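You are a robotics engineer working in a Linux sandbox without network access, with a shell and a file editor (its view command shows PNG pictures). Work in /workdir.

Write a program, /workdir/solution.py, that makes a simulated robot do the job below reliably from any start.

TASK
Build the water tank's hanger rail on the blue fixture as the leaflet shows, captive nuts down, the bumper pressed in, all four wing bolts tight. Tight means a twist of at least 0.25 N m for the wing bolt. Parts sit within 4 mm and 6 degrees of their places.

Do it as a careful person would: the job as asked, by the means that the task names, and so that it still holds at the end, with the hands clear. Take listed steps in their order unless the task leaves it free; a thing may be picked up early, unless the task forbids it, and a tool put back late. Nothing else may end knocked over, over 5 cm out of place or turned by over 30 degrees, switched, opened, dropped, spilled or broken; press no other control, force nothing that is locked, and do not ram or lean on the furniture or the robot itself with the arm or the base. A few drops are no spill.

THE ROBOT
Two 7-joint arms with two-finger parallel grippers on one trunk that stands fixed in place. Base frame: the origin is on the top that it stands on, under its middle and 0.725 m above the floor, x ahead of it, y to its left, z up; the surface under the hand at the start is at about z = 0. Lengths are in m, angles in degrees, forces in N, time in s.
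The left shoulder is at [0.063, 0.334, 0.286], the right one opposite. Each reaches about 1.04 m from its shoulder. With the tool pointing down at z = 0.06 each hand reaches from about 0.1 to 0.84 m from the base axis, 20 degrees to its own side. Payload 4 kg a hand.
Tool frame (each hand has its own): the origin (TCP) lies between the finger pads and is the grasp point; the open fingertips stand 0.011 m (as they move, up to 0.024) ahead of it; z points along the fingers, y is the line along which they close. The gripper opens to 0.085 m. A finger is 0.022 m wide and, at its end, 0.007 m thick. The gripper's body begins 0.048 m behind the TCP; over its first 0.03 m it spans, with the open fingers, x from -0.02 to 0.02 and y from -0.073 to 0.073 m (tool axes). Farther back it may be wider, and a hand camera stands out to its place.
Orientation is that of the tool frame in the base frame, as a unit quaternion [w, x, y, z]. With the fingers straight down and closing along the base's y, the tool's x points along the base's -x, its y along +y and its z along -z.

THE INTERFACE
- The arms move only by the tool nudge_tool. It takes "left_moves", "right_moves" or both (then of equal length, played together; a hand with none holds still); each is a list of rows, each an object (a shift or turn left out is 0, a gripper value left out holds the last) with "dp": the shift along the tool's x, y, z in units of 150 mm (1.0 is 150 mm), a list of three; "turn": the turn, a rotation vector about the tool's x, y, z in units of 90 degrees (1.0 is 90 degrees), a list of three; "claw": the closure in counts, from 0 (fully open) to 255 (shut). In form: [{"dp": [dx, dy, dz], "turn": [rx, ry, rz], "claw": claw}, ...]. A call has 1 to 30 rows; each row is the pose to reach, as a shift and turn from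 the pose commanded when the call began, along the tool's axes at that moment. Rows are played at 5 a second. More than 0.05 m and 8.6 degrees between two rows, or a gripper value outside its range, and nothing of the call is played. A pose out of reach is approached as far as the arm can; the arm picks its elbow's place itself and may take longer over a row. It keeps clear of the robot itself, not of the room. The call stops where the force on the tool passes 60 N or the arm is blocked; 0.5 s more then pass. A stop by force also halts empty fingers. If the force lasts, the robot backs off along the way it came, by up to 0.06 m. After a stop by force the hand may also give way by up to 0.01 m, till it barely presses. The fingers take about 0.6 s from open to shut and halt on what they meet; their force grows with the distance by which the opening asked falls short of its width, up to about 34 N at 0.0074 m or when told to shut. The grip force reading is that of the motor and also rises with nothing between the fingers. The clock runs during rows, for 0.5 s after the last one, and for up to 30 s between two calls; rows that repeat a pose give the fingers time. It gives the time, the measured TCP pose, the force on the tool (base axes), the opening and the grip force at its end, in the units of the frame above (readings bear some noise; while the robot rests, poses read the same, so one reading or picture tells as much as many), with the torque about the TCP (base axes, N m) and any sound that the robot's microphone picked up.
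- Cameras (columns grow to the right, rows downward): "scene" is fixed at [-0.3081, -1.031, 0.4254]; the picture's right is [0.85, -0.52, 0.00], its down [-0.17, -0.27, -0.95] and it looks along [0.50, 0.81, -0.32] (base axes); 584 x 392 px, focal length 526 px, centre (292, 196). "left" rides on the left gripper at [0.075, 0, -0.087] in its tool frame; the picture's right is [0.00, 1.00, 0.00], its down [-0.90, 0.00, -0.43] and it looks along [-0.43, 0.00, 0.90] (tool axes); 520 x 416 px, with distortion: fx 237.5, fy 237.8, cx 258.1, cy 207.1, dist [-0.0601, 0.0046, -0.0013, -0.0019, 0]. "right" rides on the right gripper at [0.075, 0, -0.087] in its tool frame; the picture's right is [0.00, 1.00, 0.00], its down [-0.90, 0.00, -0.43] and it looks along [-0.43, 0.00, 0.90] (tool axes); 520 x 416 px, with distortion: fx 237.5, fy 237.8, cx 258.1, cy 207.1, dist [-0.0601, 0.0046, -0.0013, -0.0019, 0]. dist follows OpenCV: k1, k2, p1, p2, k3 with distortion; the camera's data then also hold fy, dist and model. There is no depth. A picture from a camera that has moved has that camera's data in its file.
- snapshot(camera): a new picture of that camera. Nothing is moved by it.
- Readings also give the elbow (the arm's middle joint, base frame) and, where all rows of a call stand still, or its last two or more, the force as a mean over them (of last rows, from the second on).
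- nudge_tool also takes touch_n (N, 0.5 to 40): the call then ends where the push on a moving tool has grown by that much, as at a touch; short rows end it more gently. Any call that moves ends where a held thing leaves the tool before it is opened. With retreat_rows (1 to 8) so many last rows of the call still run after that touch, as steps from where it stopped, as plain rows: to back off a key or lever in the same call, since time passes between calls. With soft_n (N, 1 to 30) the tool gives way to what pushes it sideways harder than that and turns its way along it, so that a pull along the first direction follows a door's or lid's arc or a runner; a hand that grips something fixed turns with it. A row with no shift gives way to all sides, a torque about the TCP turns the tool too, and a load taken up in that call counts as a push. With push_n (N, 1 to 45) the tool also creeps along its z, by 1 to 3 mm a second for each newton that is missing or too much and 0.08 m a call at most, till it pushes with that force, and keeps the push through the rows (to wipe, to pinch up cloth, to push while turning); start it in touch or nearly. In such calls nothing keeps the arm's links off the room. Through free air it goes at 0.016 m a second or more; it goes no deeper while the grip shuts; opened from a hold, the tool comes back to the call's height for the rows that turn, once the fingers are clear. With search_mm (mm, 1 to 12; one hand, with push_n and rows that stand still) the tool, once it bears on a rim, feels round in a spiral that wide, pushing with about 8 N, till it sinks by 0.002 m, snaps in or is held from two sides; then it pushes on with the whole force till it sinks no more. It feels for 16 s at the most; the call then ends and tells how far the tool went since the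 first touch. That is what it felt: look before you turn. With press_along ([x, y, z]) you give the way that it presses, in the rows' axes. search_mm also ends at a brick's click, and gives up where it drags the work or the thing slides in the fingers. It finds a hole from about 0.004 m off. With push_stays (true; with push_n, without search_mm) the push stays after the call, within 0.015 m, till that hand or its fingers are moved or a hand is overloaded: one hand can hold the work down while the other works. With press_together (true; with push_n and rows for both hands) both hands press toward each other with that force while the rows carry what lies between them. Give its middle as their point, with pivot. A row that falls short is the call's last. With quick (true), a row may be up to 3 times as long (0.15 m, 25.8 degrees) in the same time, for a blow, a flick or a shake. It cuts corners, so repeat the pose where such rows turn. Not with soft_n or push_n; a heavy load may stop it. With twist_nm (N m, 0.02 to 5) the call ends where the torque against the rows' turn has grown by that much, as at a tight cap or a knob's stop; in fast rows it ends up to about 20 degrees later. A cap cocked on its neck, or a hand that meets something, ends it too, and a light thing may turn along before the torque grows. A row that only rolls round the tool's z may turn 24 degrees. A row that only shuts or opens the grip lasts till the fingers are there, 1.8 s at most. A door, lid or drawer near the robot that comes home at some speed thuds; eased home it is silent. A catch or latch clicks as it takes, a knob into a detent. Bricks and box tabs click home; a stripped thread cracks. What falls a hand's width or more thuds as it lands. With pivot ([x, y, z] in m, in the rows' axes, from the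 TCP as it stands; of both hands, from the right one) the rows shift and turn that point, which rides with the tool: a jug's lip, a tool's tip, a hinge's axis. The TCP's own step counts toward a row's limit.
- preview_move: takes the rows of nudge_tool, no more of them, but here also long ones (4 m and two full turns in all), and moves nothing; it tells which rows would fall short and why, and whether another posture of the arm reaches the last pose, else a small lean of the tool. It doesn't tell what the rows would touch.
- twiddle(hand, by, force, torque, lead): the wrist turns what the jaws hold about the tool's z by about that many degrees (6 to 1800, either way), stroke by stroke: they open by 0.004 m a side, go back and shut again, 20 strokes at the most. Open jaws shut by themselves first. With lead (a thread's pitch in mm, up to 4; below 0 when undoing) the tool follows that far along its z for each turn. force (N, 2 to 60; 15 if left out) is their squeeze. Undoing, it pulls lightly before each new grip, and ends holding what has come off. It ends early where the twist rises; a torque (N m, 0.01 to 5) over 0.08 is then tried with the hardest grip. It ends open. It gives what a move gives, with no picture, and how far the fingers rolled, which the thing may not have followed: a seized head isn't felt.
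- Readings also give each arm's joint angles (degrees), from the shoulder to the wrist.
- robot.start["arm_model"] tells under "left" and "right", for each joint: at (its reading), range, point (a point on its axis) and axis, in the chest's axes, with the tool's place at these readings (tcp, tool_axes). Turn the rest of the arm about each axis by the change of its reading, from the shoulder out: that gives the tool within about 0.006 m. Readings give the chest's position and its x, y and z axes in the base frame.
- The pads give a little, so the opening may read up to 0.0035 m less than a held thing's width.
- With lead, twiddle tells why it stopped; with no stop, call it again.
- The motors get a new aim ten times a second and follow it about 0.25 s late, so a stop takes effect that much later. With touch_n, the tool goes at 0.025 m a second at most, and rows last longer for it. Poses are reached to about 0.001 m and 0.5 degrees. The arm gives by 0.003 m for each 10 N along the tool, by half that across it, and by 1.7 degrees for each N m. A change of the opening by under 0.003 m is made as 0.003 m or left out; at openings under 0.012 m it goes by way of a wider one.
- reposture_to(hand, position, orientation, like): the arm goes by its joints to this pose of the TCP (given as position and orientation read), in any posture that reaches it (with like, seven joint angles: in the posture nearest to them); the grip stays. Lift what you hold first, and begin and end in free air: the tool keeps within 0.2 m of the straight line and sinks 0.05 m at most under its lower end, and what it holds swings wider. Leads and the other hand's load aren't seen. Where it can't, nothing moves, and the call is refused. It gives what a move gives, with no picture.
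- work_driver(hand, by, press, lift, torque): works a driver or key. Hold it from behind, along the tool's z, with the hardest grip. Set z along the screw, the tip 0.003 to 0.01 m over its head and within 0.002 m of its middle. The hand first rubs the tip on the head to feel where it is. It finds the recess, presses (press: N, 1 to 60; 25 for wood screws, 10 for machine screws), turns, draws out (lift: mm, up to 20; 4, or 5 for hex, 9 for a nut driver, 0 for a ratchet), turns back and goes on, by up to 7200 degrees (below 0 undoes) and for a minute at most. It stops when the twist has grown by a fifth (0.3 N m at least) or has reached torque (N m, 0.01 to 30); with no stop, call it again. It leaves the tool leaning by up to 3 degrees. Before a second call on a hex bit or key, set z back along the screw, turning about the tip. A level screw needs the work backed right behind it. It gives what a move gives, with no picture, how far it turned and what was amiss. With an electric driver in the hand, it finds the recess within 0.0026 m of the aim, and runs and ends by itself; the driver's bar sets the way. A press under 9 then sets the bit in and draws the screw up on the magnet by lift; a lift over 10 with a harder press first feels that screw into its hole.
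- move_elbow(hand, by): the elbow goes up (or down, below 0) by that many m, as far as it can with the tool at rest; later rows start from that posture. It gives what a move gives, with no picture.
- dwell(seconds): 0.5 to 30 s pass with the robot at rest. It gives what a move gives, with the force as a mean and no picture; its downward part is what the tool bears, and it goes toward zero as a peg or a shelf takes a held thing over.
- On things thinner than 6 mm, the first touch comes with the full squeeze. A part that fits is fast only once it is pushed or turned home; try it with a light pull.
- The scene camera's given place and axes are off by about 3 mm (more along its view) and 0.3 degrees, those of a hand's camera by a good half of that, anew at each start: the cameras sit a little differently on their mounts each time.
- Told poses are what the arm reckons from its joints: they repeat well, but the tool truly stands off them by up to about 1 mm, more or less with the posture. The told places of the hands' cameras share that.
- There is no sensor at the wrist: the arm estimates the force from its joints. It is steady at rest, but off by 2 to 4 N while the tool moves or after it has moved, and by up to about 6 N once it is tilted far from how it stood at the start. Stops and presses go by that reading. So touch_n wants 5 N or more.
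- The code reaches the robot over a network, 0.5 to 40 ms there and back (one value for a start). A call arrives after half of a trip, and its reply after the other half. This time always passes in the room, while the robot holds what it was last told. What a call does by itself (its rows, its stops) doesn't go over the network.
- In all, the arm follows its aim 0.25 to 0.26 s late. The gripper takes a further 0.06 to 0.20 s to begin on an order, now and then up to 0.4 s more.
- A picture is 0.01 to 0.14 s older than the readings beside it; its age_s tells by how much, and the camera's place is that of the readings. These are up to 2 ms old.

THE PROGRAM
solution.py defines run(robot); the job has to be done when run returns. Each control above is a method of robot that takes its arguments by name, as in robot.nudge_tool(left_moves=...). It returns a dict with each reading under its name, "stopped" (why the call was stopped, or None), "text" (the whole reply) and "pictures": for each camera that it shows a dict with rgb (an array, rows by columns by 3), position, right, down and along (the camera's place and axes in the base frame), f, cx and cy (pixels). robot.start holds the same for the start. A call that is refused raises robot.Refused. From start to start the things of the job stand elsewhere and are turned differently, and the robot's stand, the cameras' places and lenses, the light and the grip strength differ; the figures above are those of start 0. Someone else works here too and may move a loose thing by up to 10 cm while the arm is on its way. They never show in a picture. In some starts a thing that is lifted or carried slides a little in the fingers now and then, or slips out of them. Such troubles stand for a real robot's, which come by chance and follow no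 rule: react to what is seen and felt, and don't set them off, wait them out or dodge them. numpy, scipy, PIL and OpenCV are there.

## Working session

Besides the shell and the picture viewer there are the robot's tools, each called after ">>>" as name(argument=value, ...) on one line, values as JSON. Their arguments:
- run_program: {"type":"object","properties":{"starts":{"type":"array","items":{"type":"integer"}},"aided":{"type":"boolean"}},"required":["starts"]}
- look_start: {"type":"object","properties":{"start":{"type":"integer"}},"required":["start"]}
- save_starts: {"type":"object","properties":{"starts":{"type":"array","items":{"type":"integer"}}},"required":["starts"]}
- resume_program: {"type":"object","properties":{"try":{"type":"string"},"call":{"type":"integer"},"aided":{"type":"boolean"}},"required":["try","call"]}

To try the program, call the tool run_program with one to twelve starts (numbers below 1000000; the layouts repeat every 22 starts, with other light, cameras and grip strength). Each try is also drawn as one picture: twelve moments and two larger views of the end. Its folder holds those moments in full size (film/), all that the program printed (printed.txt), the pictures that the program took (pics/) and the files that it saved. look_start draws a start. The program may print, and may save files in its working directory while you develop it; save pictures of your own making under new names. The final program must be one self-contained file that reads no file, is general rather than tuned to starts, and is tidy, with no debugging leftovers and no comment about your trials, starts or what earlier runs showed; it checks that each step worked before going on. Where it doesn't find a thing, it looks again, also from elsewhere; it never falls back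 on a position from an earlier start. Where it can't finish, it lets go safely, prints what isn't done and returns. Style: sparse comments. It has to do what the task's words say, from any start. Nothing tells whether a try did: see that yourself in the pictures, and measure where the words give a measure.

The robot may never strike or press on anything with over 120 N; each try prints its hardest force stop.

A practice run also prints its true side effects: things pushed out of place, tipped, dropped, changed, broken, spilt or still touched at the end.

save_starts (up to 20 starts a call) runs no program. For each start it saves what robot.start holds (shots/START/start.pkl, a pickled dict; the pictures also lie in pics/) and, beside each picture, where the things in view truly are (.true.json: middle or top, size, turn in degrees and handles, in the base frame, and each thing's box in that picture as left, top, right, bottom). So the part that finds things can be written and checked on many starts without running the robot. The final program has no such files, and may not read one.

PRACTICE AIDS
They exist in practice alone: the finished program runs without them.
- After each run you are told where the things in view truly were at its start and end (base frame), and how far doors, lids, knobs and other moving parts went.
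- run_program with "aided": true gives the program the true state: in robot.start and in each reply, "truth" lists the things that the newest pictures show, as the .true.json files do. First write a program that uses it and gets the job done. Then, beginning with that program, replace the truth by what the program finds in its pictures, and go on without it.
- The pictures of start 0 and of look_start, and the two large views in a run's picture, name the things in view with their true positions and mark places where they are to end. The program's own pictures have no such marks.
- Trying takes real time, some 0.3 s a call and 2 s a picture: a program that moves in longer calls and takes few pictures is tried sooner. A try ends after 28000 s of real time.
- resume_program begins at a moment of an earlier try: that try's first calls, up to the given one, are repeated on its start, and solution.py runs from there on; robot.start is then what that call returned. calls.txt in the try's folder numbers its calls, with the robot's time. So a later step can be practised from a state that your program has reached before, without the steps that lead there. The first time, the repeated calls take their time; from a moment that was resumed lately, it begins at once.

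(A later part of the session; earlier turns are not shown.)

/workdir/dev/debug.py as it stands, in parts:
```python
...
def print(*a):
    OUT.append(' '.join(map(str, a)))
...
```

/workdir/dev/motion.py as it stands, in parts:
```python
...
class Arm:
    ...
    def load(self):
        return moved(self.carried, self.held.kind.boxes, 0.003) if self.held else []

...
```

```bash
cd /workdir; cat > dev/pops.py <<'E'
"""parts on the fixture that leave their seats, and loose parts that move"""
import pickle,sys
Z={'plate':37,'rail':40,'bumper':54,'pad':53,'bracket':74,'bush':61,'bolt':73}
for run in sys.argv[1:]:
    L=pickle.load(open(f'/workdir/runs/{run}/log.pkl','rb')); last={}; out=[]
    for i,l in enumerate(L):
        for t in l['truth'] or []:
            c=t['centre']; n=t['name'].split()[-1]
            if n in Z and abs(c[0]-0.21)<0.015 and c[2]*1000<Z[n]+25 and c[2]>0.03 and abs(abs(c[1])-0.2)<0.16 and not (n=='bolt' and c[2]<0.05):
                k=(n,round((c[1]-(0.215 if c[1]>0.01 else -0.185))/0.045))
                bad=(c[2]*1000-Z[n]>1.5 or t['tilt']>(5 if n=='bolt' else 2))
                if bad!=last.get(k,False): out.append('p%d c%d %s %s'%(i,l['call'],k,(round(c[0]*1000),round(c[1]*1000),round(c[2]*1000),t['tilt']) if bad else 'ok'))
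                last[k]=bad
    print(run,'; '.join(out))
E
python3 dev/pops.py 025_start{0,1,2,3,4,5,6,7,8,9,10,11}; grep -nE "c(6[3-9]|7[0-9]) " runs/025_start6/out.txt | cut -c1-260
```

```text
025_start0 p49 c286 ('bush', -3) (210, -318, 65, 24); p49 c286 ('bush', 1) (211, -139, 64, 7); p52 c305 ('bush', 1) ok
025_start1 
025_start2 
025_start3 
025_start4 
025_start5 
025_start6 
025_start7 p52 c308 ('bush', -3) (209, 78, 65, 18); p55 c328 ('bush', -3) ok
025_start8 
025_start9 
025_start10 
025_start11 
38:  c63 t218 nudge l {'touch_n': 10} p[210.3, 355.8, 92.4] f[-0.0, -0.0, -0.0] m[0.12, 0.21, 0.09] w40.1 g36  
39:  c64 t218 nudge l {'touch_n': 10} p[209.2, 355.9, 92.0] f[1.0, -2.0, -1.0] m[0.37, 0.31, 0.04] w40.1 g36  
40:  c65 t222 nudge l {'touch_n': 8} p[209.8, 357.6, 62.8] f[1.0, -1.0, 1.0] m[0.5, 0.22, 0.0] w40.1 g36  
41:* [c65 p15] short 0.0024
42:  c66 t223 nudge l  p[209.8, 357.6, 62.8] f[1.0, -1.0, 2.0] m[0.48, 0.23, -0.01] w49.7 g0  
43:  c67 t225 nudge l  p[209.7, 357.5, 107.4] f[-0.0, -1.0, 0.0] m[0.35, 0.21, 0.11] w49.7 g0  
44:* [c68 p16] refit anchor plate (210.4 349.9 40.9|90.0 t0.3) d(0.7 0.4 -0.1|0.1 0.3 -0.0) met 0.87 n140 truth-est[-0.3 1.1 -0.1 y-0]
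46:* [c68 p16] plan anchor plate right lean 30 grip 40 from (144.7 498.3 25.0|118.0 t0.0) to (209.8 259.5 41.0|90.1 t0.0) cost 3.7
47:  c69 t226 nudge l  p[209.6, 357.2, 141.8] f[0.0, -2.0, 1.0] m[0.41, 0.3, -0.11] w49.7 g0  
48:  c70 t228 repos l  p[162.0, 612.2, 306.0] f[1.0, -1.0, -0.0] m[0.15, 0.09, -0.02] w49.7 g0  
49:  c71 t229 nudge r  p[319.7, -479.8, 305.7] f[1.0, 1.0, 0.0] m[-0.17, 0.31, -0.16] w55.9 g0  
50:  c72 t232 repos r  p[587.8, -28.6, 276.5] f[2.0, 2.0, 0.0] m[-0.2, 0.23, -0.08] w56.4 g0  
51:  c73 t234 repos r  p[392.3, 369.7, 247.3] f[3.0, 1.0, 1.0] m[-0.5, 0.32, -0.03] w56.4 g1 STOP stopped (right hand): the force on the tool passed its limit at 207 N (the readings are from after the stop) stopped (right hand): the force on the tool passed it
52:* [c73 p16] TROUBLE the right arm stopped on its way: stopped (right hand): the force on the tool passed its limit at 207 N (the readings are from after the stop); the commanded pose is now the measured one
54:* [c73 p16] plan anchor plate left lean -30 grip 40 from (144.7 498.3 25.0|118.0 t0.0) to (209.8 259.5 41.0|-89.9 t0.0) cost 3.9
55:  c74 t238 repos r  p[594.2, -154.5, 310.6] f[2.0, 0.0, 1.0] m[-0.17, 0.42, 0.12] w55.9 g0  
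56:  c75 t240 repos r  p[319.0, -480.5, 305.4] f[2.0, 2.0, -1.0] m[-0.29, 0.45, -0.12] w55.9 g0  
57:  c76 t241 nudge l  p[161.9, 612.0, 306.0] f[2.0, -1.0, 0.0] m[0.15, 0.28, 0.02] w56.4 g0  
58:  c77 t243 repos l  p[141.8, 503.5, 147.5] f[-1.0, -2.0, 1.0] m[0.43, 0.05, 0.25] w56.4 g0  
59:  c78 t244 nudge l  p[142.3, 503.3, 90.9] f[1.0, 0.0, 2.0] m[0.36, 0.27, 0.05] w56.4 g0  
60:* [c79 p17] refit anchor plate (143.6 505.7 25.0|112.7 t0.0) d(-1.2 7.4 0.0|0.0 0.0 -5.3) met 0.41 n140 truth-est[-14.6 -5.7 -0.2 y1]
61:* [c79 p17] TROUBLE a anchor plate is not where it should be
```

View /workdir/runs/025_start6/film.png

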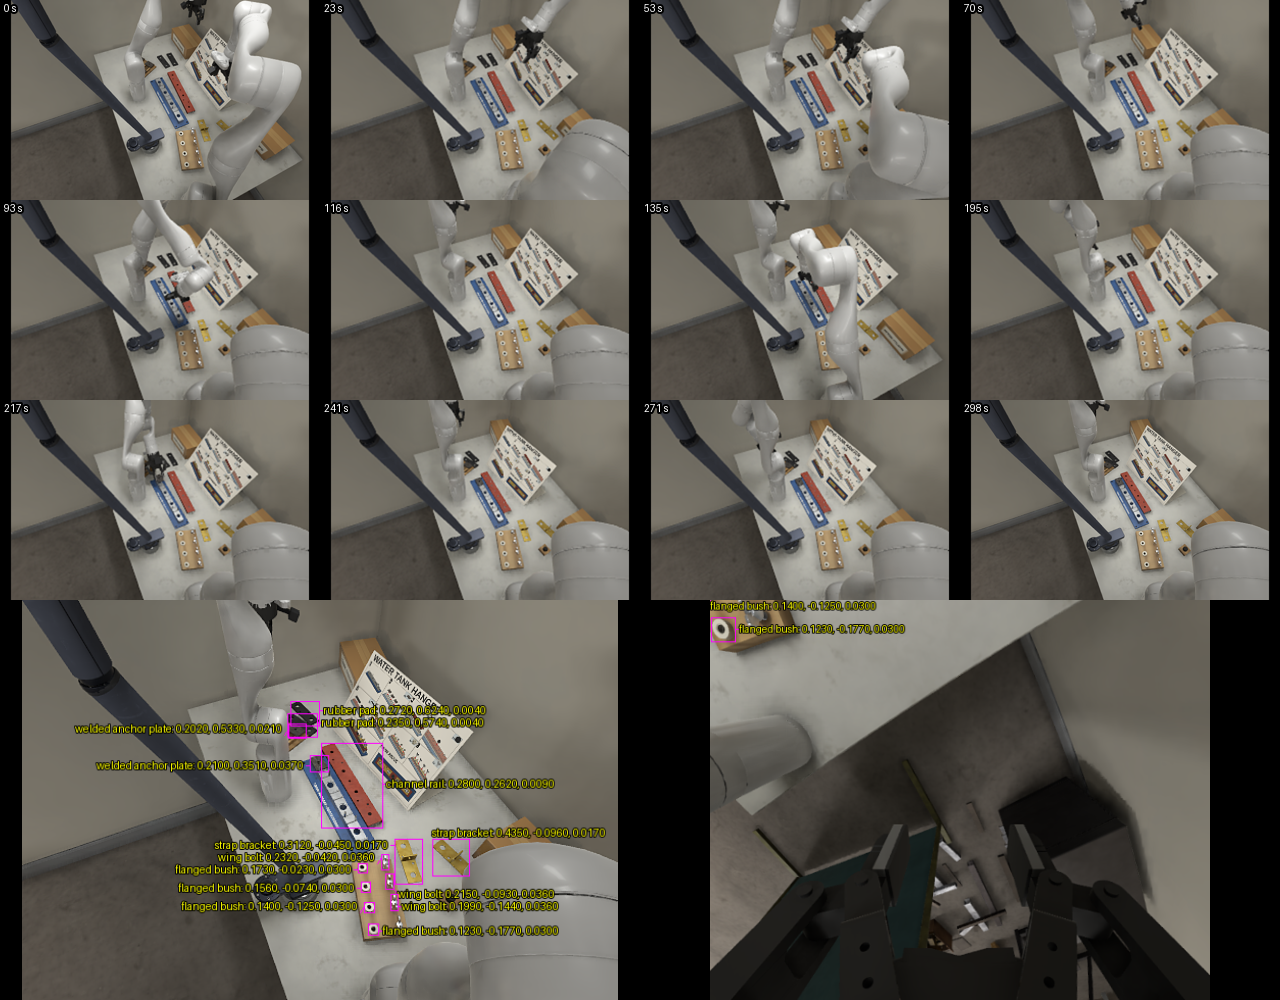

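```bash
cd /workdir; wc -l dev/*.py; cat dev/job.py
```

```text
   56 dev/base.py
  183 dev/cell.py
   93 dev/debug.py
   37 dev/geo.py
  338 dev/job.py
  157 dev/kin.py
   12 dev/mont.py
  261 dev/motion.py
  145 dev/plan.py
   14 dev/pops.py
    7 dev/pv.py
  147 dev/shapes.py
   90 dev/solids.py
   46 dev/te.py
   59 dev/tp.py
   65 dev/tv.py
  248 dev/vision.py
   44 dev/xbase.py
 2002 total


# ---------------------------------------------------------------- handling

# The leaflet's steps: the kind, its places along the fixture, the height of its seat, how far above
# the seat it first meets something, and from how far above it is let go (mm).
Step = collections.namedtuple('Step', 'kind places height entry drop')
STEPS = [Step(PLATE, NESTS, 41, 28, 2), Step(RAIL, (0,), 46, 23, 2), Step(BUMPER, (0,), 49, 6, -4),
         Step(PAD, (-90, 90), 49, 20, 2), Step(BRACKET, (-90, 90), 57, 12, 2), Step(BUSH, NESTS, 61, 11, 2),
         Step(BOLT, NESTS, 78, 28, -4)]
SOCKETS = {BUMPER: RAIL, BUSH: BRACKET, BOLT: BUSH}
WIDE_REACH, CLOSE_REACH = (6, 4, 3, 2, 1.5, 1.5), (2, 1.5, 1.5)


class Stuck(Exception):
    """The job can't go on."""


def refit(cell, thing, view, spread=LEVEL, about=None):
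    """The pose near the known one that suits the picture best, and the share of its edges that are met."""
    kind, views = thing.kind, [cell.seen_by(view, thing)]
    spread = spread if kind.period else spread[:5] + (0,)
    widest = np.argsort(spread, kind='stable')[-3:]
    grid = [(1.5 * s, 0.7 if k < 3 else 1) if k in widest else (0, 0) for k, s in enumerate(spread)]
    starts = (thing.T, WIDE_REACH), (thing.T, CLOSE_REACH), (hunt(kind, thing.T, views, grid, about), CLOSE_REACH)
    fits = [fit(kind, T, views, spread, reaches, about) for T, reaches in starts]
    T, met, shown = max(fits, key=lambda f: f[1] - 10 * gap(f[0], thing.T)[0])
    note('refit', thing, T, met, shown)
    return T, met


def confirm(cell, thing, view, spread=LEVEL):
    """Correct where a part lies; raises Trouble if it isn't about where it was."""
    T, met = refit(cell, thing, view, spread)
    far, angle = gap(T, thing.T)
    if met < 0.6:
        thing.lost = True
        raise Trouble(f'a {thing.kind.name} is not where it should be')
    thing.T = T
    if far > 0.006 or angle > 8:
        raise Trouble(f'a {thing.kind.name} has shifted')


def seek(cell, thing):
    """Find a part that was moved or has slipped from the fingers."""
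    kind, point = thing.kind, thing.T[:3, 3] * (1, 1, 0)
    for yaws in ((0, 90, 180, 270), (180,), (0,), (90,), (270,)):
        try:
            view = cell.any_view(point, 0.3, yaws)
        except Trouble:
            continue
        places = [T for T in cell.slots(kind) if all(t.lost or gap(T, t.T)[0] > 0.02 for t in cell.of(kind))]
        if not cell.slots(kind):
            places = [T for _, T in spot(kind, view, kind.rest, point[:2] - 0.16, point[:2] + 0.16, 4)]
        for T in places + [thing.T]:
            guess = Thing(kind, T)
            guess.T, met = refit(cell, guess, view)
            if met > 0.7 and not any(overlap(guess, other) for other in cell.of(kind) if not other.lost):
                thing.T, thing.lost = guess.T, False
                return
    raise Stuck(f'a {kind.name} was not found again')


def take(cell, plan):
    """Grip a part and lift it a little."""
    thing, arm, grip = plan.thing, plan.arm, plan.grip
    arm.other.park()
    arm.jaws(grip.wide)
    arm.travel(plan.start)
    arm.move(shifted(thing.T @ plan.hold, HOVER * UP))
    confirm(cell, thing, arm.look())
    aim = thing.T @ plan.hold
    arm.move(shifted(aim, 0.022 * UP), rest=0)
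    arm.move(aim, 0.0012, step=0.004, touch_n=10)
    if abs(arm.jaws(0) - grip.width + 0.001) > 0.003:
        arm.jaws(grip.wide)
        raise Trouble(f'the fingers missed a {thing.kind.name}')
    carried = inv(plan.hold)
    carried[[0, 2], 3] = (inv(arm.tool) @ thing.T)[[0, 2], 3]
    arm.held, arm.carried, arm.span = thing, carried, grip.width
    arm.move(shifted(arm.tool, HOVER * UP), step=0.015)


def check_hold(cell, plan, view, doubt):
    """See whether the held part has slid in the fingers, and allow for it."""
    thing, arm = plan.thing, plan.arm
    pads = apply(thing.T, (plan.grip.along, 0, (plan.grip.low + plan.grip.high) / 2))
    about = flat(*pads, math.degrees(math.atan2(view.tool[0, 1], -view.tool[1, 1])))
    _, before = refit(cell, thing, view, (0.7, 0.7, 0.7, 0, 1, 0), about)
    T, met = refit(cell, thing, view, (3, 0.7, 5, 0, 8, 0) if doubt else (0.7, 0.7, 5, 0, 8, 0), about)
    far, angle = gap(T, thing.T)
    if met > 0.65 and (doubt or met > before + 0.12 and (far > 0.002 or angle > 4)):
        note('SLID', thing.kind.name, far, angle)
        thing.T, arm.carried = T, inv(view.tool) @ T


def socket_offset(cell, plan, view):
    """How far the hole that a part goes into lies off its nominal place."""
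    holders = [thing for thing in cell.of(SOCKETS.get(plan.thing.kind)) if thing.seated]
    if not holders or plan.goal[2, 3] < 0.045:
        return np.zeros(3)
    holder = min(holders, key=lambda thing: gap(thing.T, plan.goal)[0])
    T, met = refit(cell, holder, view, (1.5, 1.5, 0, 0, 0, 1))
    return (T @ inv(holder.T) @ plan.goal - plan.goal)[:3, 3] if met > 0.7 else np.zeros(3)


def lower(arm, aim, entry, drop):
    """Bring the held part down to the tool pose `aim`, feeling for the hole if it catches."""
    arm.move(shifted(aim, (entry + 0.004) * UP), 0.0007, step=0.005, touch_n=10)
    arm.line(shifted(aim, drop * UP), step=0.002, touch_n=8)
    note('short', arm.tool[2, 3] - aim[2, 3])
    if arm.tool[2, 3] - aim[2, 3] > (0.004 if drop > 0 else 0.0024):
        arm.press(10, search_mm=4)
        note('searched', arm.tool[2, 3] - aim[2, 3])
    return arm.tool[2, 3] - aim[2, 3] < 0.004


def put(cell, plan, entry, drop):
    """Set the held part down at its goal and see that it lies there."""
    thing, arm = plan.thing, plan.arm
    arm.travel(plan.end)
    for attempt in range(3):
        arm.move(shifted(plan.goal @ inv(arm.carried), max(HOVER, entry + 0.02) * UP))
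        view = arm.look()
        check_hold(cell, plan, view, attempt > 0)
        if lower(arm, shifted(plan.goal, socket_offset(cell, plan, view)) @ inv(arm.carried), entry, drop):
            break
    else:
        raise Trouble(f'a {thing.kind.name} does not go into its place')
    if thing.kind is BUMPER and plan.goal[2, 3] > 0.045:
        arm.press(45, 8)
    arm.release(plan.grip.loose)
    thing.T = plan.goal
    arm.line(shifted(arm.tool, HOVER * UP), step=0.015)
    if not lies_right(cell, thing, arm.look()) and not lies_right(cell, thing, cell.any_view(thing.T[:3, 3], 0.2)):
        thing.lost = True
        raise Trouble(f'a {thing.kind.name} does not lie right')


def lies_right(cell, thing, view):
    T, met = refit(cell, thing, view, (2, 2, 1.5, 1.5, 1.5, 2))
    far, angle = gap(T, thing.T)
    return met > 0.6 and far < 0.004 and (tilt_of(T) if thing.kind is BOLT else angle) < 6


def transfer(cell, plan, step):
    """Take a part to its goal; if it can't be set down there, it goes back."""
    source = plan.thing.T
    try:
        take(cell, plan)
        put(cell, plan, step.entry / 1000, step.drop / 1000)
    except Trouble as why:
        plan.thing.failed.append((plan.arm.name, plan.lean))
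        if plan.arm.held:
            note('BACK', why)
            put(cell, plan._replace(goal=source, end=plan.start), 0.03, -0.004)
        raise


def draw_clear(cell, draw):
    thing, arm = draw.thing, draw.arm
    arm.other.park()
    arm.jaws(draw.width)
    arm.travel(draw.start)
    arm.move(shifted(draw.tool, HOVER * UP))
    was = thing.T
    confirm(cell, thing, arm.look())
    aim = shifted(draw.tool, thing.T[:3, 3] - was[:3, 3])
    arm.move(shifted(aim, 0.022 * UP), rest=0)
    arm.move(aim, step=0.004, touch_n=10)
    arm.line(shifted(aim, draw.shift), step=0.004, touch_n=15)
    way = draw.shift / np.linalg.norm(draw.shift)
    thing.T = shifted(thing.T, way * max(0, (arm.tool - aim)[:3, 3] @ way - 0.004))
    arm.move(shifted(arm.tool, 0.08 * UP - 0.01 * way), step=0.015)
    view = arm.look()
    thing.T = hunt(thing.kind, thing.T, [view], [(12, 2), (12, 2), (0, 0), (0, 0), (0, 0), (24, 3)])
    confirm(cell, thing, view)


def advance(cell, step, goals):
    """Make one move toward filling these places."""
    loose = [thing for thing in cell.of(step.kind) if not thing.seated]
    for thing in loose:
        if thing.lost:
            seek(cell, thing)
            if any(gap(thing.T, T)[0] < 0.003 and tilt_of(thing.T) < 4 for T in goals):
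                thing.seated = True
                return
    plan = direct = plan_direct(cell, loose, goals)
    for thing in loose:
        plan = plan or plan_relay(cell, thing, goals)
    if plan:
        note('plan' if direct else 'relay', plan.thing, plan)
        transfer(cell, plan, step)
        plan.thing.seated = plan is direct
        return
    for thing in loose:
        draw = not cell.slots(step.kind) and plan_draw(cell, thing, goals)
        if draw:
            note('draw', thing.kind.name, thing.T, draw.arm.name, draw.tool, np.round(draw.shift, 3))
            return draw_clear(cell, draw)
    raise Stuck(f'there is no way to handle a {step.kind.name}')


def persist(cell, tries, done, action, what):
    """Repeat an action, whatever trouble it meets, till its work is done."""
    for _ in range(tries):
        if done():
            return
        checkpoint(cell)
        try:
            action()
        except Trouble as why:
            note('TROUBLE', why)
            if any(arm.held for arm in cell.arms):
                raise Stuck(str(why))
    if not done():
        raise Stuck(what)


def assemble(cell, step):
    seats = [cell.fixture.T @ pose((x / 1000, 0, step.height / 1000)) for x in step.places]

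    def goals():
        return [T for T in seats if not any(t.seated and gap(t.T, T)[0] < 0.01 for t in cell.of(step.kind))]

    persist(cell, 3 * len(seats) + 6, lambda: not goals(), lambda: advance(cell, step, goals()),
            f'a {step.kind.name} would not go into its place')


def press_bumper(cell):
    """Push on the bumper with shut fingers."""
    bumper = cell.of(BUMPER)[0]
    tools = [pose(bumper.T[:3, 3] + (0.017 + tip_ahead(0)) * UP, pointing_down(yaw)) for yaw in ROUND]
    stances = [(best_stance(arm, tools, 0, cell.obstacles(bumper), arm.joints), arm) for arm in cell.arms]
    if not any(stance for stance, _ in stances):
        raise Stuck('the bumper is out of reach')
    (_, k, above), arm = min((s for s in stances if s[0]), key=lambda s: s[0][0])
    arm.other.park()
    arm.jaws(0)
    arm.travel(above)
    arm.move(shifted(tools[k], 0.005 * UP), 0.001)
    arm.line(shifted(tools[k], -0.006 * UP), step=0.002, touch_n=8)
    arm.press(45, 10)
    arm.line(shifted(arm.tool, HOVER * UP), step=0.015)


def tighten(cell, bolt):
    """Run a wing bolt down by half turns till it resists."""
    strokes = plan_strokes(cell, bolt)
    if not strokes:
        raise Stuck('a wing bolt is out of reach')
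    arm, first = strokes
    grip = GRIPS[BOLT][0]

    def tool(yaw, z):
        return flat(*bolt.T[:2, 3], z, yaw) @ grip.tool(0, 0)

    def wings():
        return first - (first - yaw_of(bolt.T)) % 180

    arm.other.park()
    arm.jaws(grip.wide)
    above = shifted(tool(first - 90, bolt.T[2, 3]), 0.08 * UP)
    arm.go([above])
    arm.move(shifted(tool(wings(), bolt.T[2, 3]), HOVER * UP))
    view = arm.look()
    bolt.T = hunt(BOLT, bolt.T, [cell.seen_by(view, bolt)], [(2, 1), (2, 1), (0, 0), (0, 0), (0, 0), (90, 6)])
    bolt.T = refit(cell, bolt, view, (1, 1, 0, 0, 0, 5))[0]
    yaw, z = first - 90 + wrap(yaw_of(bolt.T) - first + 90, 180), bolt.T[2, 3]
    arm.move(shifted(tool(yaw, z), 0.022 * UP))
    arm.move(tool(yaw, z), 0.0012, step=0.004, touch_n=10)
    rest = arm.torque[2]
    arm.jaws(0)
    lift = arm.tool[2, 3] - z
    for stroke in range(20):
        turns = np.linspace(yaw, first - 180, 10)[1:]
        stopped = arm.play(arm.rows([tool(a, z) for a in (*turns, turns[-1])]), twist_nm=0.4, push_n=4)
        z = arm.tool[2, 3] - lift
        if stopped:
            arm.play([{'turn': [0, 0, 5 / 90]}] * 3)
            note('twist', arm.torque[2], rest, z, stroke)
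            if arm.torque[2] > 0.5:
                bolt.tight = z < 0.073
                break
        yaw = first - 90 + wrap(yaw_of(arm.tool) - first + 90)
        if yaw < first - 170:
            turns = np.linspace(yaw, first, 10)
            arm.play([{'claw': claw_for(SWEEP)}] + arm.rows([tool(a, z) for a in (*turns, first, first)]))
            arm.jaws(0)
            yaw = first
    arm.jaws(grip.wide)
    bolt.T = flat(*bolt.T[:2, 3], z, yaw_of(arm.tool))
    arm.move(shifted(arm.tool, HOVER * UP), step=0.015)
    refit(cell, bolt, arm.look(), (1, 1, 3, 0, 0, 5))


def build(cell):
    for step in STEPS:
        assemble(cell, step)
        if step.kind is BUMPER:
            persist(cell, 3, lambda: cell.snapped, lambda: press_bumper(cell), 'the bumper does not snap in')
    for bolt in sorted(cell.of(BOLT), key=lambda bolt: abs(bolt.T[1, 3] - cell.fixture.T[1, 3])):
        persist(cell, 3, lambda: bolt.tight, lambda: tighten(cell, bolt), 'a wing bolt does not get tight')


def stand_clear(cell):
    """Set down whatever is still held, and take the hands away."""
    for arm in cell.arms:
        with contextlib.suppress(Trouble, cell.robot.Refused):
            if arm.held:
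                arm.line(shifted(arm.tool, -arm.tool[2, 3] * UP), step=0.005, touch_n=8)
                arm.release(arm.span + 0.012)
            arm.rise()
    for arm in cell.arms:
        with contextlib.suppress(Trouble, cell.robot.Refused):
            arm.park()


def left_undone(cell):
    missing = [(step.kind.name, len(step.places) - sum(t.seated for t in cell.of(step.kind))) for step in STEPS]
    out = [f'{count} x {name} not in place' for name, count in missing if count]
    if not cell.snapped:
        out.append('bumper not pressed in')
    loose = len(NESTS) - sum(bolt.tight for bolt in cell.of(BOLT))
    return out + [f'{loose} x wing bolt not tight'] * (loose > 0)


def run(robot):
    cell = Cell(robot)
    try:
        cell.survey()
        build(cell)
    except (Stuck, Trouble, robot.Refused) as why:
        print('Stopped:', why)
    stand_clear(cell)
    undone = left_undone(cell)
    print('Not done: ' + '; '.join(undone) if undone else 'The hanger rail is built and its bolts are tight.')
```

```bash
cd /workdir; cat dev/motion.py dev/cell.py
```

```text
# ---------------------------------------------------------------- arms

class Trouble(Exception):
    """A step didn't go as planned."""


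class Arm:
    """One arm: its readings, its straight and planned moves, and its pictures."""

    def __init__(self, cell, name):
        self.cell, self.robot, self.name = cell, cell.robot, name
        chest = pose(cell.reply['chest position'], np.array(cell.reply['chest axes'], float).T)
        self.chain = Chain(cell.robot.start['arm_model'][name], chest)
        self.mount = np.eye(4)
        self.white = None
        self.held, self.carried, self.span = None, None, 0.0
        self.parked = False

    @property
    def other(self):
        return next(arm for arm in self.cell.arms if arm is not self)

    @property
    def tool(self):
        w, x, y, z = self.cell.reply[self.name + '_orientation']
        return pose(self.cell.reply[self.name + '_position'], Rotation.from_quat([x, y, z, w]).as_matrix())

    @property
    def joints(self):
        return np.array(self.cell.reply[self.name + '_joint angles'], float)

    @property
    def width(self):
        return float(np.clip(self.cell.reply[self.name + '_grip_width'], 0, 0.085))

    @property
    def force(self):
        return np.array(self.cell.reply[self.name + '_ft_force'], float)

    @property
    def torque(self):
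        return np.array(self.cell.reply[self.name + '_torque'], float)

    @property
    def load(self):
        return moved(self.carried, self.held.kind.boxes, 0.003) if self.held else []

    def release(self, width):
        self.held = None
        self.jaws(width)

    def read(self, reply):
        """Take in a reply; raises Trouble if the fingers have lost what they held."""
        self.cell.reply, self.parked = reply, False
        self.cell.snapped |= 'snap' in str(reply.get('heard'))
        if self.held:
            self.held.T = self.tool @ self.carried
        if self.held and self.width < max(0.0015, self.span - 0.006):
            thing, self.held = self.held, None
            thing.lost = True
            note('SLIPPED', thing.kind.name, self.tool)
            raise Trouble(f'a {thing.kind.name} slipped from the fingers')
        return reply['stopped']

    def rows(self, poses, claw=None):
        back = inv(self.tool)
        out = []
        for T in poses:
            D = back @ T
            out.append({'dp': (D[:3, 3] / 0.15).tolist(), 'turn': (np.degrees(rotvec(D[:3, :3])) / 90).tolist()})
            if claw is not None:
                out[-1]['claw'] = claw
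        return out

    def play(self, rows, **options):
        return self.read(self.robot.nudge_tool(**{self.name + '_moves': rows}, **options))

    def line(self, T, step=0.03, rest=1, width=None, **options):
        """Go straight to T; returns why the move was stopped, if it was."""
        start = self.tool
        far, angle = gap(start, T)
        n = min(30 - rest, max(1, math.ceil(max(far / step, angle / 6))))
        poses = [between(start, T, k / n) for k in range(1, n + 1)] + [T] * rest
        return self.play(self.rows(poses, None if width is None else claw_for(width)), **options)

    def move(self, T, within=0.003, **options):
        """Go straight to T, correcting what is left; raises Trouble if the tool doesn't get there."""
        for _ in range(3):
            stopped = self.line(T, **options)
            if stopped or gap(self.tool, T)[0] < within:
                break
        if gap(self.tool, T)[0] > 0.003:
            raise Trouble(f'the {self.name} hand fell short: {stopped}')

    def press(self, newtons, rows=3, **options):
        """Push straight down."""
        return self.play([{}] * rows, push_n=newtons, press_along=(-self.tool[2, :3]).tolist(), **options)

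    def jaws(self, width):
        self.play([{'claw': claw_for(width)}])
        return self.width

    def clearance(self, q, things, width=None, load=None, other=True):
        """Room left around the arm, its hand and its load, for each posture."""
        tool, points, _ = self.chain.forward(q)
        centres, radii = link_balls(points, tool)
        own, links, link_radii = centres[:, :11], centres[:, 5:], radii[5:] + 0.008
        mine = hand_boxes(self.width if width is None else width) + (self.load if load is None else load)
        frames, half = stack(mine)
        hand = tool[:, None] @ frames

        arm = self.other
        far_tool, far_points, _ = arm.chain.forward(arm.joints)
        balls, ball_radii = link_balls(far_points, far_tool)
        balls, ball_radii = (balls[0], ball_radii) if other else (balls[0, :5], ball_radii[:5])
        fixed = things + moved(np.eye(4), POLE, 0.012)
        if other:
            fixed = fixed + moved(far_tool[0], hand_boxes(arm.width) + arm.load, 0.015)
        B, b = stack(fixed)

        apart = np.linalg.norm(links[:, :, None] - balls, axis=3) - link_radii[:, None] - ball_radii
        room = np.min([ball_gaps(links, link_radii, B, b).min((1, 2)), apart.min((1, 2)) - 0.008,
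                       ball_gaps(balls[None], ball_radii + 0.012, hand, half).min((1, 2)),
                       ball_gaps(own, radii[:11] + 0.008, hand, half).min((1, 2))], 0)
        rough = ball_gaps(hand[..., :3, 3], np.linalg.norm(half, axis=1), B, b)
        n, i, j = np.nonzero(rough < 0.02)
        if len(n):
            np.minimum.at(room, n, box_gaps(hand[n, i], half[i], B[j], b[j]))
        return np.minimum(room, 0.02)

    def postures(self, poses):
        """For each pose the two wrist postures, as (postures, whether each is usable)."""
        T = np.array(list(poses) * 2)
        n = len(T) // 2
        q, reached = self.chain.solve(T, np.concatenate([self.chain.seeds(T[:n], 1), self.chain.seeds(T[:n], -1)]))
        q = wrap(q)
        usable = reached & (self.chain.slack(q) > 6) & (np.abs(q[:, 4]) < 125)
        return q.reshape(2, n, 7).swapaxes(0, 1), usable.reshape(2, n).T

    def follow(self, q, poses):
        """The postures near q at these poses, or None where a joint would come to its stop."""
        path, reached = self.chain.solve(np.array(poses), np.tile(q, (len(poses), 1)), 12)
        return path if reached.all() and self.chain.slack(path).min() > 4 else None

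    def route(self, goal):
        """Postures that lead to `goal` over everything on the table."""
        things = self.cell.room() + [self.cell.slab]
        start = self.joints

        def free(a, b):
            t = np.linspace(0, 1, max(4, int(np.abs(b - a).max() / 4)))
            room = self.clearance(a + t[:, None] * (b - a), things)
            return room.min() > min(0.004, room[0] - 0.002, room[-1] - 0.002)

        def raised(q, by):
            path = self.follow(q, [shifted(self.chain.forward(q)[0][0], by * UP)])
            return q if path is None else path[0]

        ways = [[]]
        for by in (0.04, 0.09, 0.16):
            ways += [[raised((start + goal) / 2, by)], [raised(start, by), raised(goal, by)]]
        for shoulder, elbow in ((10, 100), (0, 110), (20, 70), (-10, 110)):
            tucked = [np.array([q[0], shoulder, 0, elbow, 0, 180 - shoulder - elbow, q[6]]) for q in (start, goal)]
            ways += [[(tucked[0] + tucked[1]) / 2], tucked, [raised(start, 0.1), *tucked, raised(goal, 0.1)]]
        for way in ways:
            chain = [start, *way, goal]
            if all(free(a, b) for a, b in zip(chain, chain[1:])):
                return chain
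        return None

    def travel(self, goal):
        """Go by the joints to the posture `goal`."""
        self.rise()
        chain = self.route(goal)
        if chain is None and not self.other.parked:
            self.other.park()
            chain = self.route(goal)
        if chain is None:
            raise Trouble(f'no free way for the {self.name} arm')
        legs = []
        for a, b in zip(chain, chain[1:]):
            tools = self.chain.forward(np.array([a, (a + b) / 2, b]))[0][:, :3, 3]
            n = 1 + int(np.linalg.norm(tools[1] - (tools[0] + tools[2]) / 2) > 0.13)
            legs += [a + (b - a) * k / n for k in range(1, n + 1)]
        for q in legs:
            aim = self.chain.forward(q)[0][0]
            x, y, z, w = Rotation.from_matrix(aim[:3, :3]).as_quat()
            try:
                stopped = self.read(self.robot.reposture_to(hand=self.name, position=aim[:3, 3].tolist(),
                                                            orientation=[w, x, y, z], like=q.tolist()))
            except self.robot.Refused as why:
                raise Trouble(f'the {self.name} arm refused a move: {why}')
            if stopped:
                raise Trouble(f'the {self.name} arm stopped on its way: {stopped}')

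    def headroom(self, T, width=None, load=None):
        """How far the tool has to rise from T to be over everything on the table."""
        mine = hand_boxes(self.width if width is None else width) + (self.load if load is None else load)
        lowest = min(corners(B, half)[:, 2].min() for B, half in moved(T, mine))
        return max(0.0, CLUTTER + 0.012 - lowest)

    def rise(self):
        by = self.headroom(self.tool)
        if by > 0.006:
            return self.line(shifted(self.tool, by * UP), rest=0)

    def go(self, poses, costs=None):
        """Travel to the best of these poses; returns its index."""
        q, usable = self.postures(poses)
        cost = np.abs(q - self.joints).max(2) / 60 + (0 if costs is None else np.array(costs)[:, None])
        things = self.cell.room() + [self.cell.slab]
        tries = 0
        for k in np.argsort(np.where(usable, cost, np.inf), axis=None)[:usable.sum()]:
            i, j = divmod(k, 2)
            if self.clearance(q[i, j], things, other=False)[0] < 0.004:
                continue
            if not self.other.parked and self.clearance(q[i, j], things)[0] < 0.004:
                self.other.park()
            try:
                self.travel(q[i, j])
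                return i
            except Trouble:
                tries += 1
                if tries == 4 or self.load:
                    raise
        raise Trouble(f'the {self.name} arm has no pose to go to')

    def park(self):
        if self.parked:
            return
        side = np.sign(self.chain.shoulder[1])
        angles = (70, 50, 30, 10, -10)
        poses = [pose(self.chain.shoulder + turn('z', side * a) @ (0.3, 0, 0.02), pointing_down(side * a + b))
                 for a in angles for b in (0, 90, -90)]
        was, self.other.parked = self.other.parked, True
        try:
            self.go(poses, [(70 - a) / 5 for a in angles for _ in range(3)])
        finally:
            self.other.parked = was
        self.parked = True

    def view(self, point, height, yaws, leans=(25,)):
        """Take a picture of a point from about this far above it."""
        poses, costs = [], []
        for off, yaw, lean in itertools.product(range(-30, 31, 10), yaws, leans):
            R = pointing_down(yaw + off, lean) @ CAMERA[:3, :3]
            poses.append(pose(point - height * R[:, 2], R) @ inv(CAMERA))
            costs.append(abs(off) / 10 + abs(lean - leans[0]) / 15)
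        self.go(poses, costs)
        self.cell.reply = self.robot.dwell(seconds=0.5)
        return self.look()

    def look(self):
        picture = self.robot.snapshot(camera=self.name)['pictures'][self.name]
        return View(picture, self)


def claw_for(width):
    return int(np.clip(round(255 * (1 - width / 0.0852)), 0, 255))


# ---------------------------------------------------------------- the work place

TABLE = box((-300, 900), (-1200, 1200), (-100, 0))
WANTED = {RACK: 1, BOARD: 1, RAIL: 1, PAD: 2, BRACKET: 2, BUMPER: 1}
LEVEL = (4, 4, 0, 0, 0, 4)


class Cell:
    """The robot, and what is known of the things on the table."""

    def __init__(self, robot):
        self.robot, self.reply = robot, robot.start
        self.arms = [Arm(self, name) for name in HANDS]
        self.slab = box((-300, 900), (-1200, 1200), (-100, 1000 * CLUTTER))
        self.things = []
        self.fixture = None
        self.snapped = False

    def of(self, kind):
        return [thing for thing in self.things if thing.kind is kind]

    def room(self):
        """The walls, the leaflet and the cartons; what hasn't been seen yet gets a wide berth."""
        front = box((700, 900), (-1200, 1200), (0, 1500))
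        if self.fixture is None:
            return [front]
        y = 1000 * self.fixture.T[1, 3]
        out = [front, box((-500, 900), (y + 625, y + 800), (0, 1500)), box((-500, 900), (y - 900, y - 780), (0, 1500))]
        out += [b for kind in (LEAFLET, *CARTONS) for thing in self.of(kind) for b in thing.boxes]
        if not self.of(LEAFLET):
            out += moved(flat(0.415, y / 1000, 0, -90) @ EASEL, [box((-290, 290), (0, 320), (-100, 0))])
        return out

    def obstacles(self, but=None):
        return self.room() + [TABLE] + [b for thing in self.things if thing is not but
                                        and thing.kind not in (LEAFLET, *CARTONS) for b in thing.boxes]

    def free(self, thing, but=None, room=0.003):
        """Whether a thing would stand clear of all the others."""
        pairs = list(itertools.product(thing.boxes, [b for b in self.obstacles(but) if b is not TABLE]))
        return box_gaps(*stack([a for a, _ in pairs]), *stack([b for _, b in pairs])).min() > room

    def slots(self, kind):
        """Where parts of a kind are kept."""
        return [holder.T @ pose((x / 1000, y / 1000, kind.rest))
                for holder in self.things for part, x, y in holder.slots if part is kind]

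    def spare_places(self, thing):
        """Where a part may be set down for a while: an empty slot, or for a flat part the bare table."""
        places = self.slots(thing.kind)
        if places:
            return [T for T in places if all(gap(T, other.T)[0] > 0.02 for other in self.of(thing.kind))]
        y = self.fixture.T[1, 3]
        places = [flat(x, y + dy, thing.kind.rest, 90) for dy in (0, 0.15, -0.15, 0.3, -0.3) for x in (0.31, 0.35)]
        return [T for T in places if self.free(Thing(thing.kind, T), thing, 0.02)]

    def seen_by(self, view, thing):
        """The view, told what may hide this thing."""
        return view.among([b for other in self.things if other is not thing
                           and np.linalg.norm(other.T[:3, 3] - thing.T[:3, 3]) < 0.22 for b in other.boxes])

    def nearest_arm(self, point):
        return min(self.arms, key=lambda arm: np.linalg.norm(arm.chain.shoulder[:2] - point[:2]))

    def area(self):
        y = self.fixture.T[1, 3]
        return np.array([-0.02, y - 0.58]), np.array([0.48, y + 0.58])

    def find(self, kind, views, count, low, high, z=None):
        """Add up to `count` things of a kind that lie level in these pictures and aren't known yet."""
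        found = []
        for view in views:
            for score, T in spot(kind, view, kind.rest if z is None else z, low, high, count + 2):
                T, met, shown = fit(kind, T, [view], LEVEL if kind.period else LEVEL[:5] + (0,))
                if score > 0.42 and met > kind.least:
                    found.append((score + met - np.linalg.norm(T[:3, 3] - view.camera[:3, 3]), T))
        new = []
        for _, T in sorted(found, key=lambda f: -f[0]):
            rivals = [t for t in self.things if t.kind is kind or {t.kind, kind} <= {*WANTED, FIXTURE}]
            if len(new) < count and not any(overlap(Thing(kind, T), other) for other in rivals):
                new.append(Thing(kind, T))
                self.things.append(new[-1])
        return new

    def find_fixture(self, views):
        stations = [(x, y) for x in (0.25, 0.4) for y in (0.1, -0.1, 0.35, -0.35)]
        fresh = views
        while not self.find(FIXTURE, fresh, 1, (0.05, -0.5), (0.45, 0.5)):
            if not stations:
                raise Trouble('the fixture was not found')
            point = np.array([*stations.pop(0), 0])
            fresh = [self.nearest_arm(point).view(point, 0.42, (180, 90, -90))]
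        self.fixture = self.of(FIXTURE)[0]
        T = self.fixture.T
        self.fixture.T = flat(*T[:3, 3], wrap(yaw_of(T) - 90, 180) + 90)

    def calibrate(self, arm):
        """Look at the fixture from all sides, which tells how the camera sits on its mount."""
        T, views = self.fixture.T, []
        away = T[:3, 3] - arm.chain.shoulder * (1, 1, 0)
        point = T[:3, 3] + 0.03 * UP + T[:3, 0] * np.sign(away @ T[:3, 0]) * (0.05 if np.linalg.norm(away) < 0.3 else 0)
        for yaw in (180, 90, 0, -90):
            try:
                views.append(arm.view(point, 0.25, (yaw,), (25, 10, 40)))
            except Trouble:
                continue
        if len(views) < 3:
            raise Trouble(f'the {arm.name} camera could not be checked against the fixture')
        T, met = calibrate(views, T)
        if met < 0.6:
            raise Trouble('the fixture does not look as expected')
        return T, views

    def find_scenery(self, views):
        y = self.fixture.T[1, 3]
        for kind, view, side in zip(CARTONS, views, (-1, 1)):
            for score, T in spot(kind, view, 0, (0.45, y + 0.42 * side - 0.12), (0.66, y + 0.42 * side + 0.12), 1):
                self.things.append(Thing(kind, fit(kind, T, [view], LEVEL, (8, 6, 4, 2))[0]))
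        T = hunt(LEAFLET, flat(0.455, y, 0, -90), views, [(99, 3), (48, 3), (0, 0), (0, 0), (0, 0), (6, 1)])
        T, met, _ = fit(LEAFLET, T, views, LEVEL)
        if met > 0.45:
            self.things.append(Thing(LEAFLET, T))

    def survey(self):
        left, right = self.arms
        views = [arm.view(np.array([0.33, side * 0.2, 0]), 0.45, (180,)) for arm, side in ((left, 1), (right, -1))]
        self.find_fixture(views)
        y = self.fixture.T[1, 3]
        ahead = [arm.view(np.array([0.42, y + side * 0.3, 0]), 0.42, (0,)) for arm, side in ((right, -1), (left, 1))]
        places = []
        for arm in sorted(self.arms, key=lambda arm: abs(arm.chain.shoulder[1] - y)):
            arm.other.park()
            places.append(self.calibrate(arm)[0])
        self.fixture.T = between(*places, 0.5)
        self.find_scenery(ahead)
        views += ahead
        stations = [np.array([x, y + dy, 0]) for x in (0.17, 0.35) for dy in (0.35, -0.35, 0.15, -0.15)]
        while True:
            for kind, count in WANTED.items():
                if len(self.of(kind)) < count:
                    self.find(kind, views, count - len(self.of(kind)), *self.area())
            missing = [kind.name for kind, count in WANTED.items() if len(self.of(kind)) < count]
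            if not missing:
                break
            if not stations:
                raise Trouble('not found: ' + ', '.join(missing))
            views = [self.any_view(stations.pop(0), 0.33)]
        self.things.append(Thing(BLOCK, shifted(self.of(BUMPER)[0].T, -BUMPER.rest * UP)))
        self.things[-1].slots = [(BUMPER, 0, 0)]
        self.fill(RACK)
        self.fill(BOARD)

    def any_view(self, point, height, yaws=(0, 90, 180, 270)):
        arm = self.nearest_arm(point)
        try:
            return arm.view(point, height, yaws, (25, 10, 40))
        except Trouble:
            return arm.other.view(point, height, yaws, (25, 10, 40))

    def fill(self, kind):
        """Look closely at the rack or the board and add the parts that it holds."""
        holder = self.of(kind)[0]
        view = self.any_view(holder.T[:3, 3] + np.array([0, 0, 0.03]), 0.3)
        holder.T = fit(kind, holder.T, [view], LEVEL, (6, 4, 3, 2, 1.5))[0]
        if kind is RACK:
            slots = [(PLATE, x, y) for x in (-45, 45) for y in (-40, 40)]
        else:
            def ivory(side):
                ring = [apply(holder.T, np.c_[circle(9, 8, x, 31 * side), np.full(8, 39)] / 1000) for x in SLOTS]
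                uv = view.project(np.array(ring))
                return (BUSH.colour(view.pick(view.rgb, uv)) * view.pick(view.clear, uv)).sum()

            side = max((-1, 1), key=ivory)
            slots = [(part, x, y * side) for part, y in ((BUSH, 31), (BOLT, -31)) for x in SLOTS]
        holder.slots = slots
        self.things += [Thing(part, T) for part in (PLATE, BUSH, BOLT) if not self.of(part) for T in self.slots(part)]


def overlap(one, other):
    pairs = list(itertools.product(one.boxes, other.boxes))
    return box_gaps(*stack([a for a, _ in pairs]), *stack([b for _, b in pairs])).min() < -0.003
```

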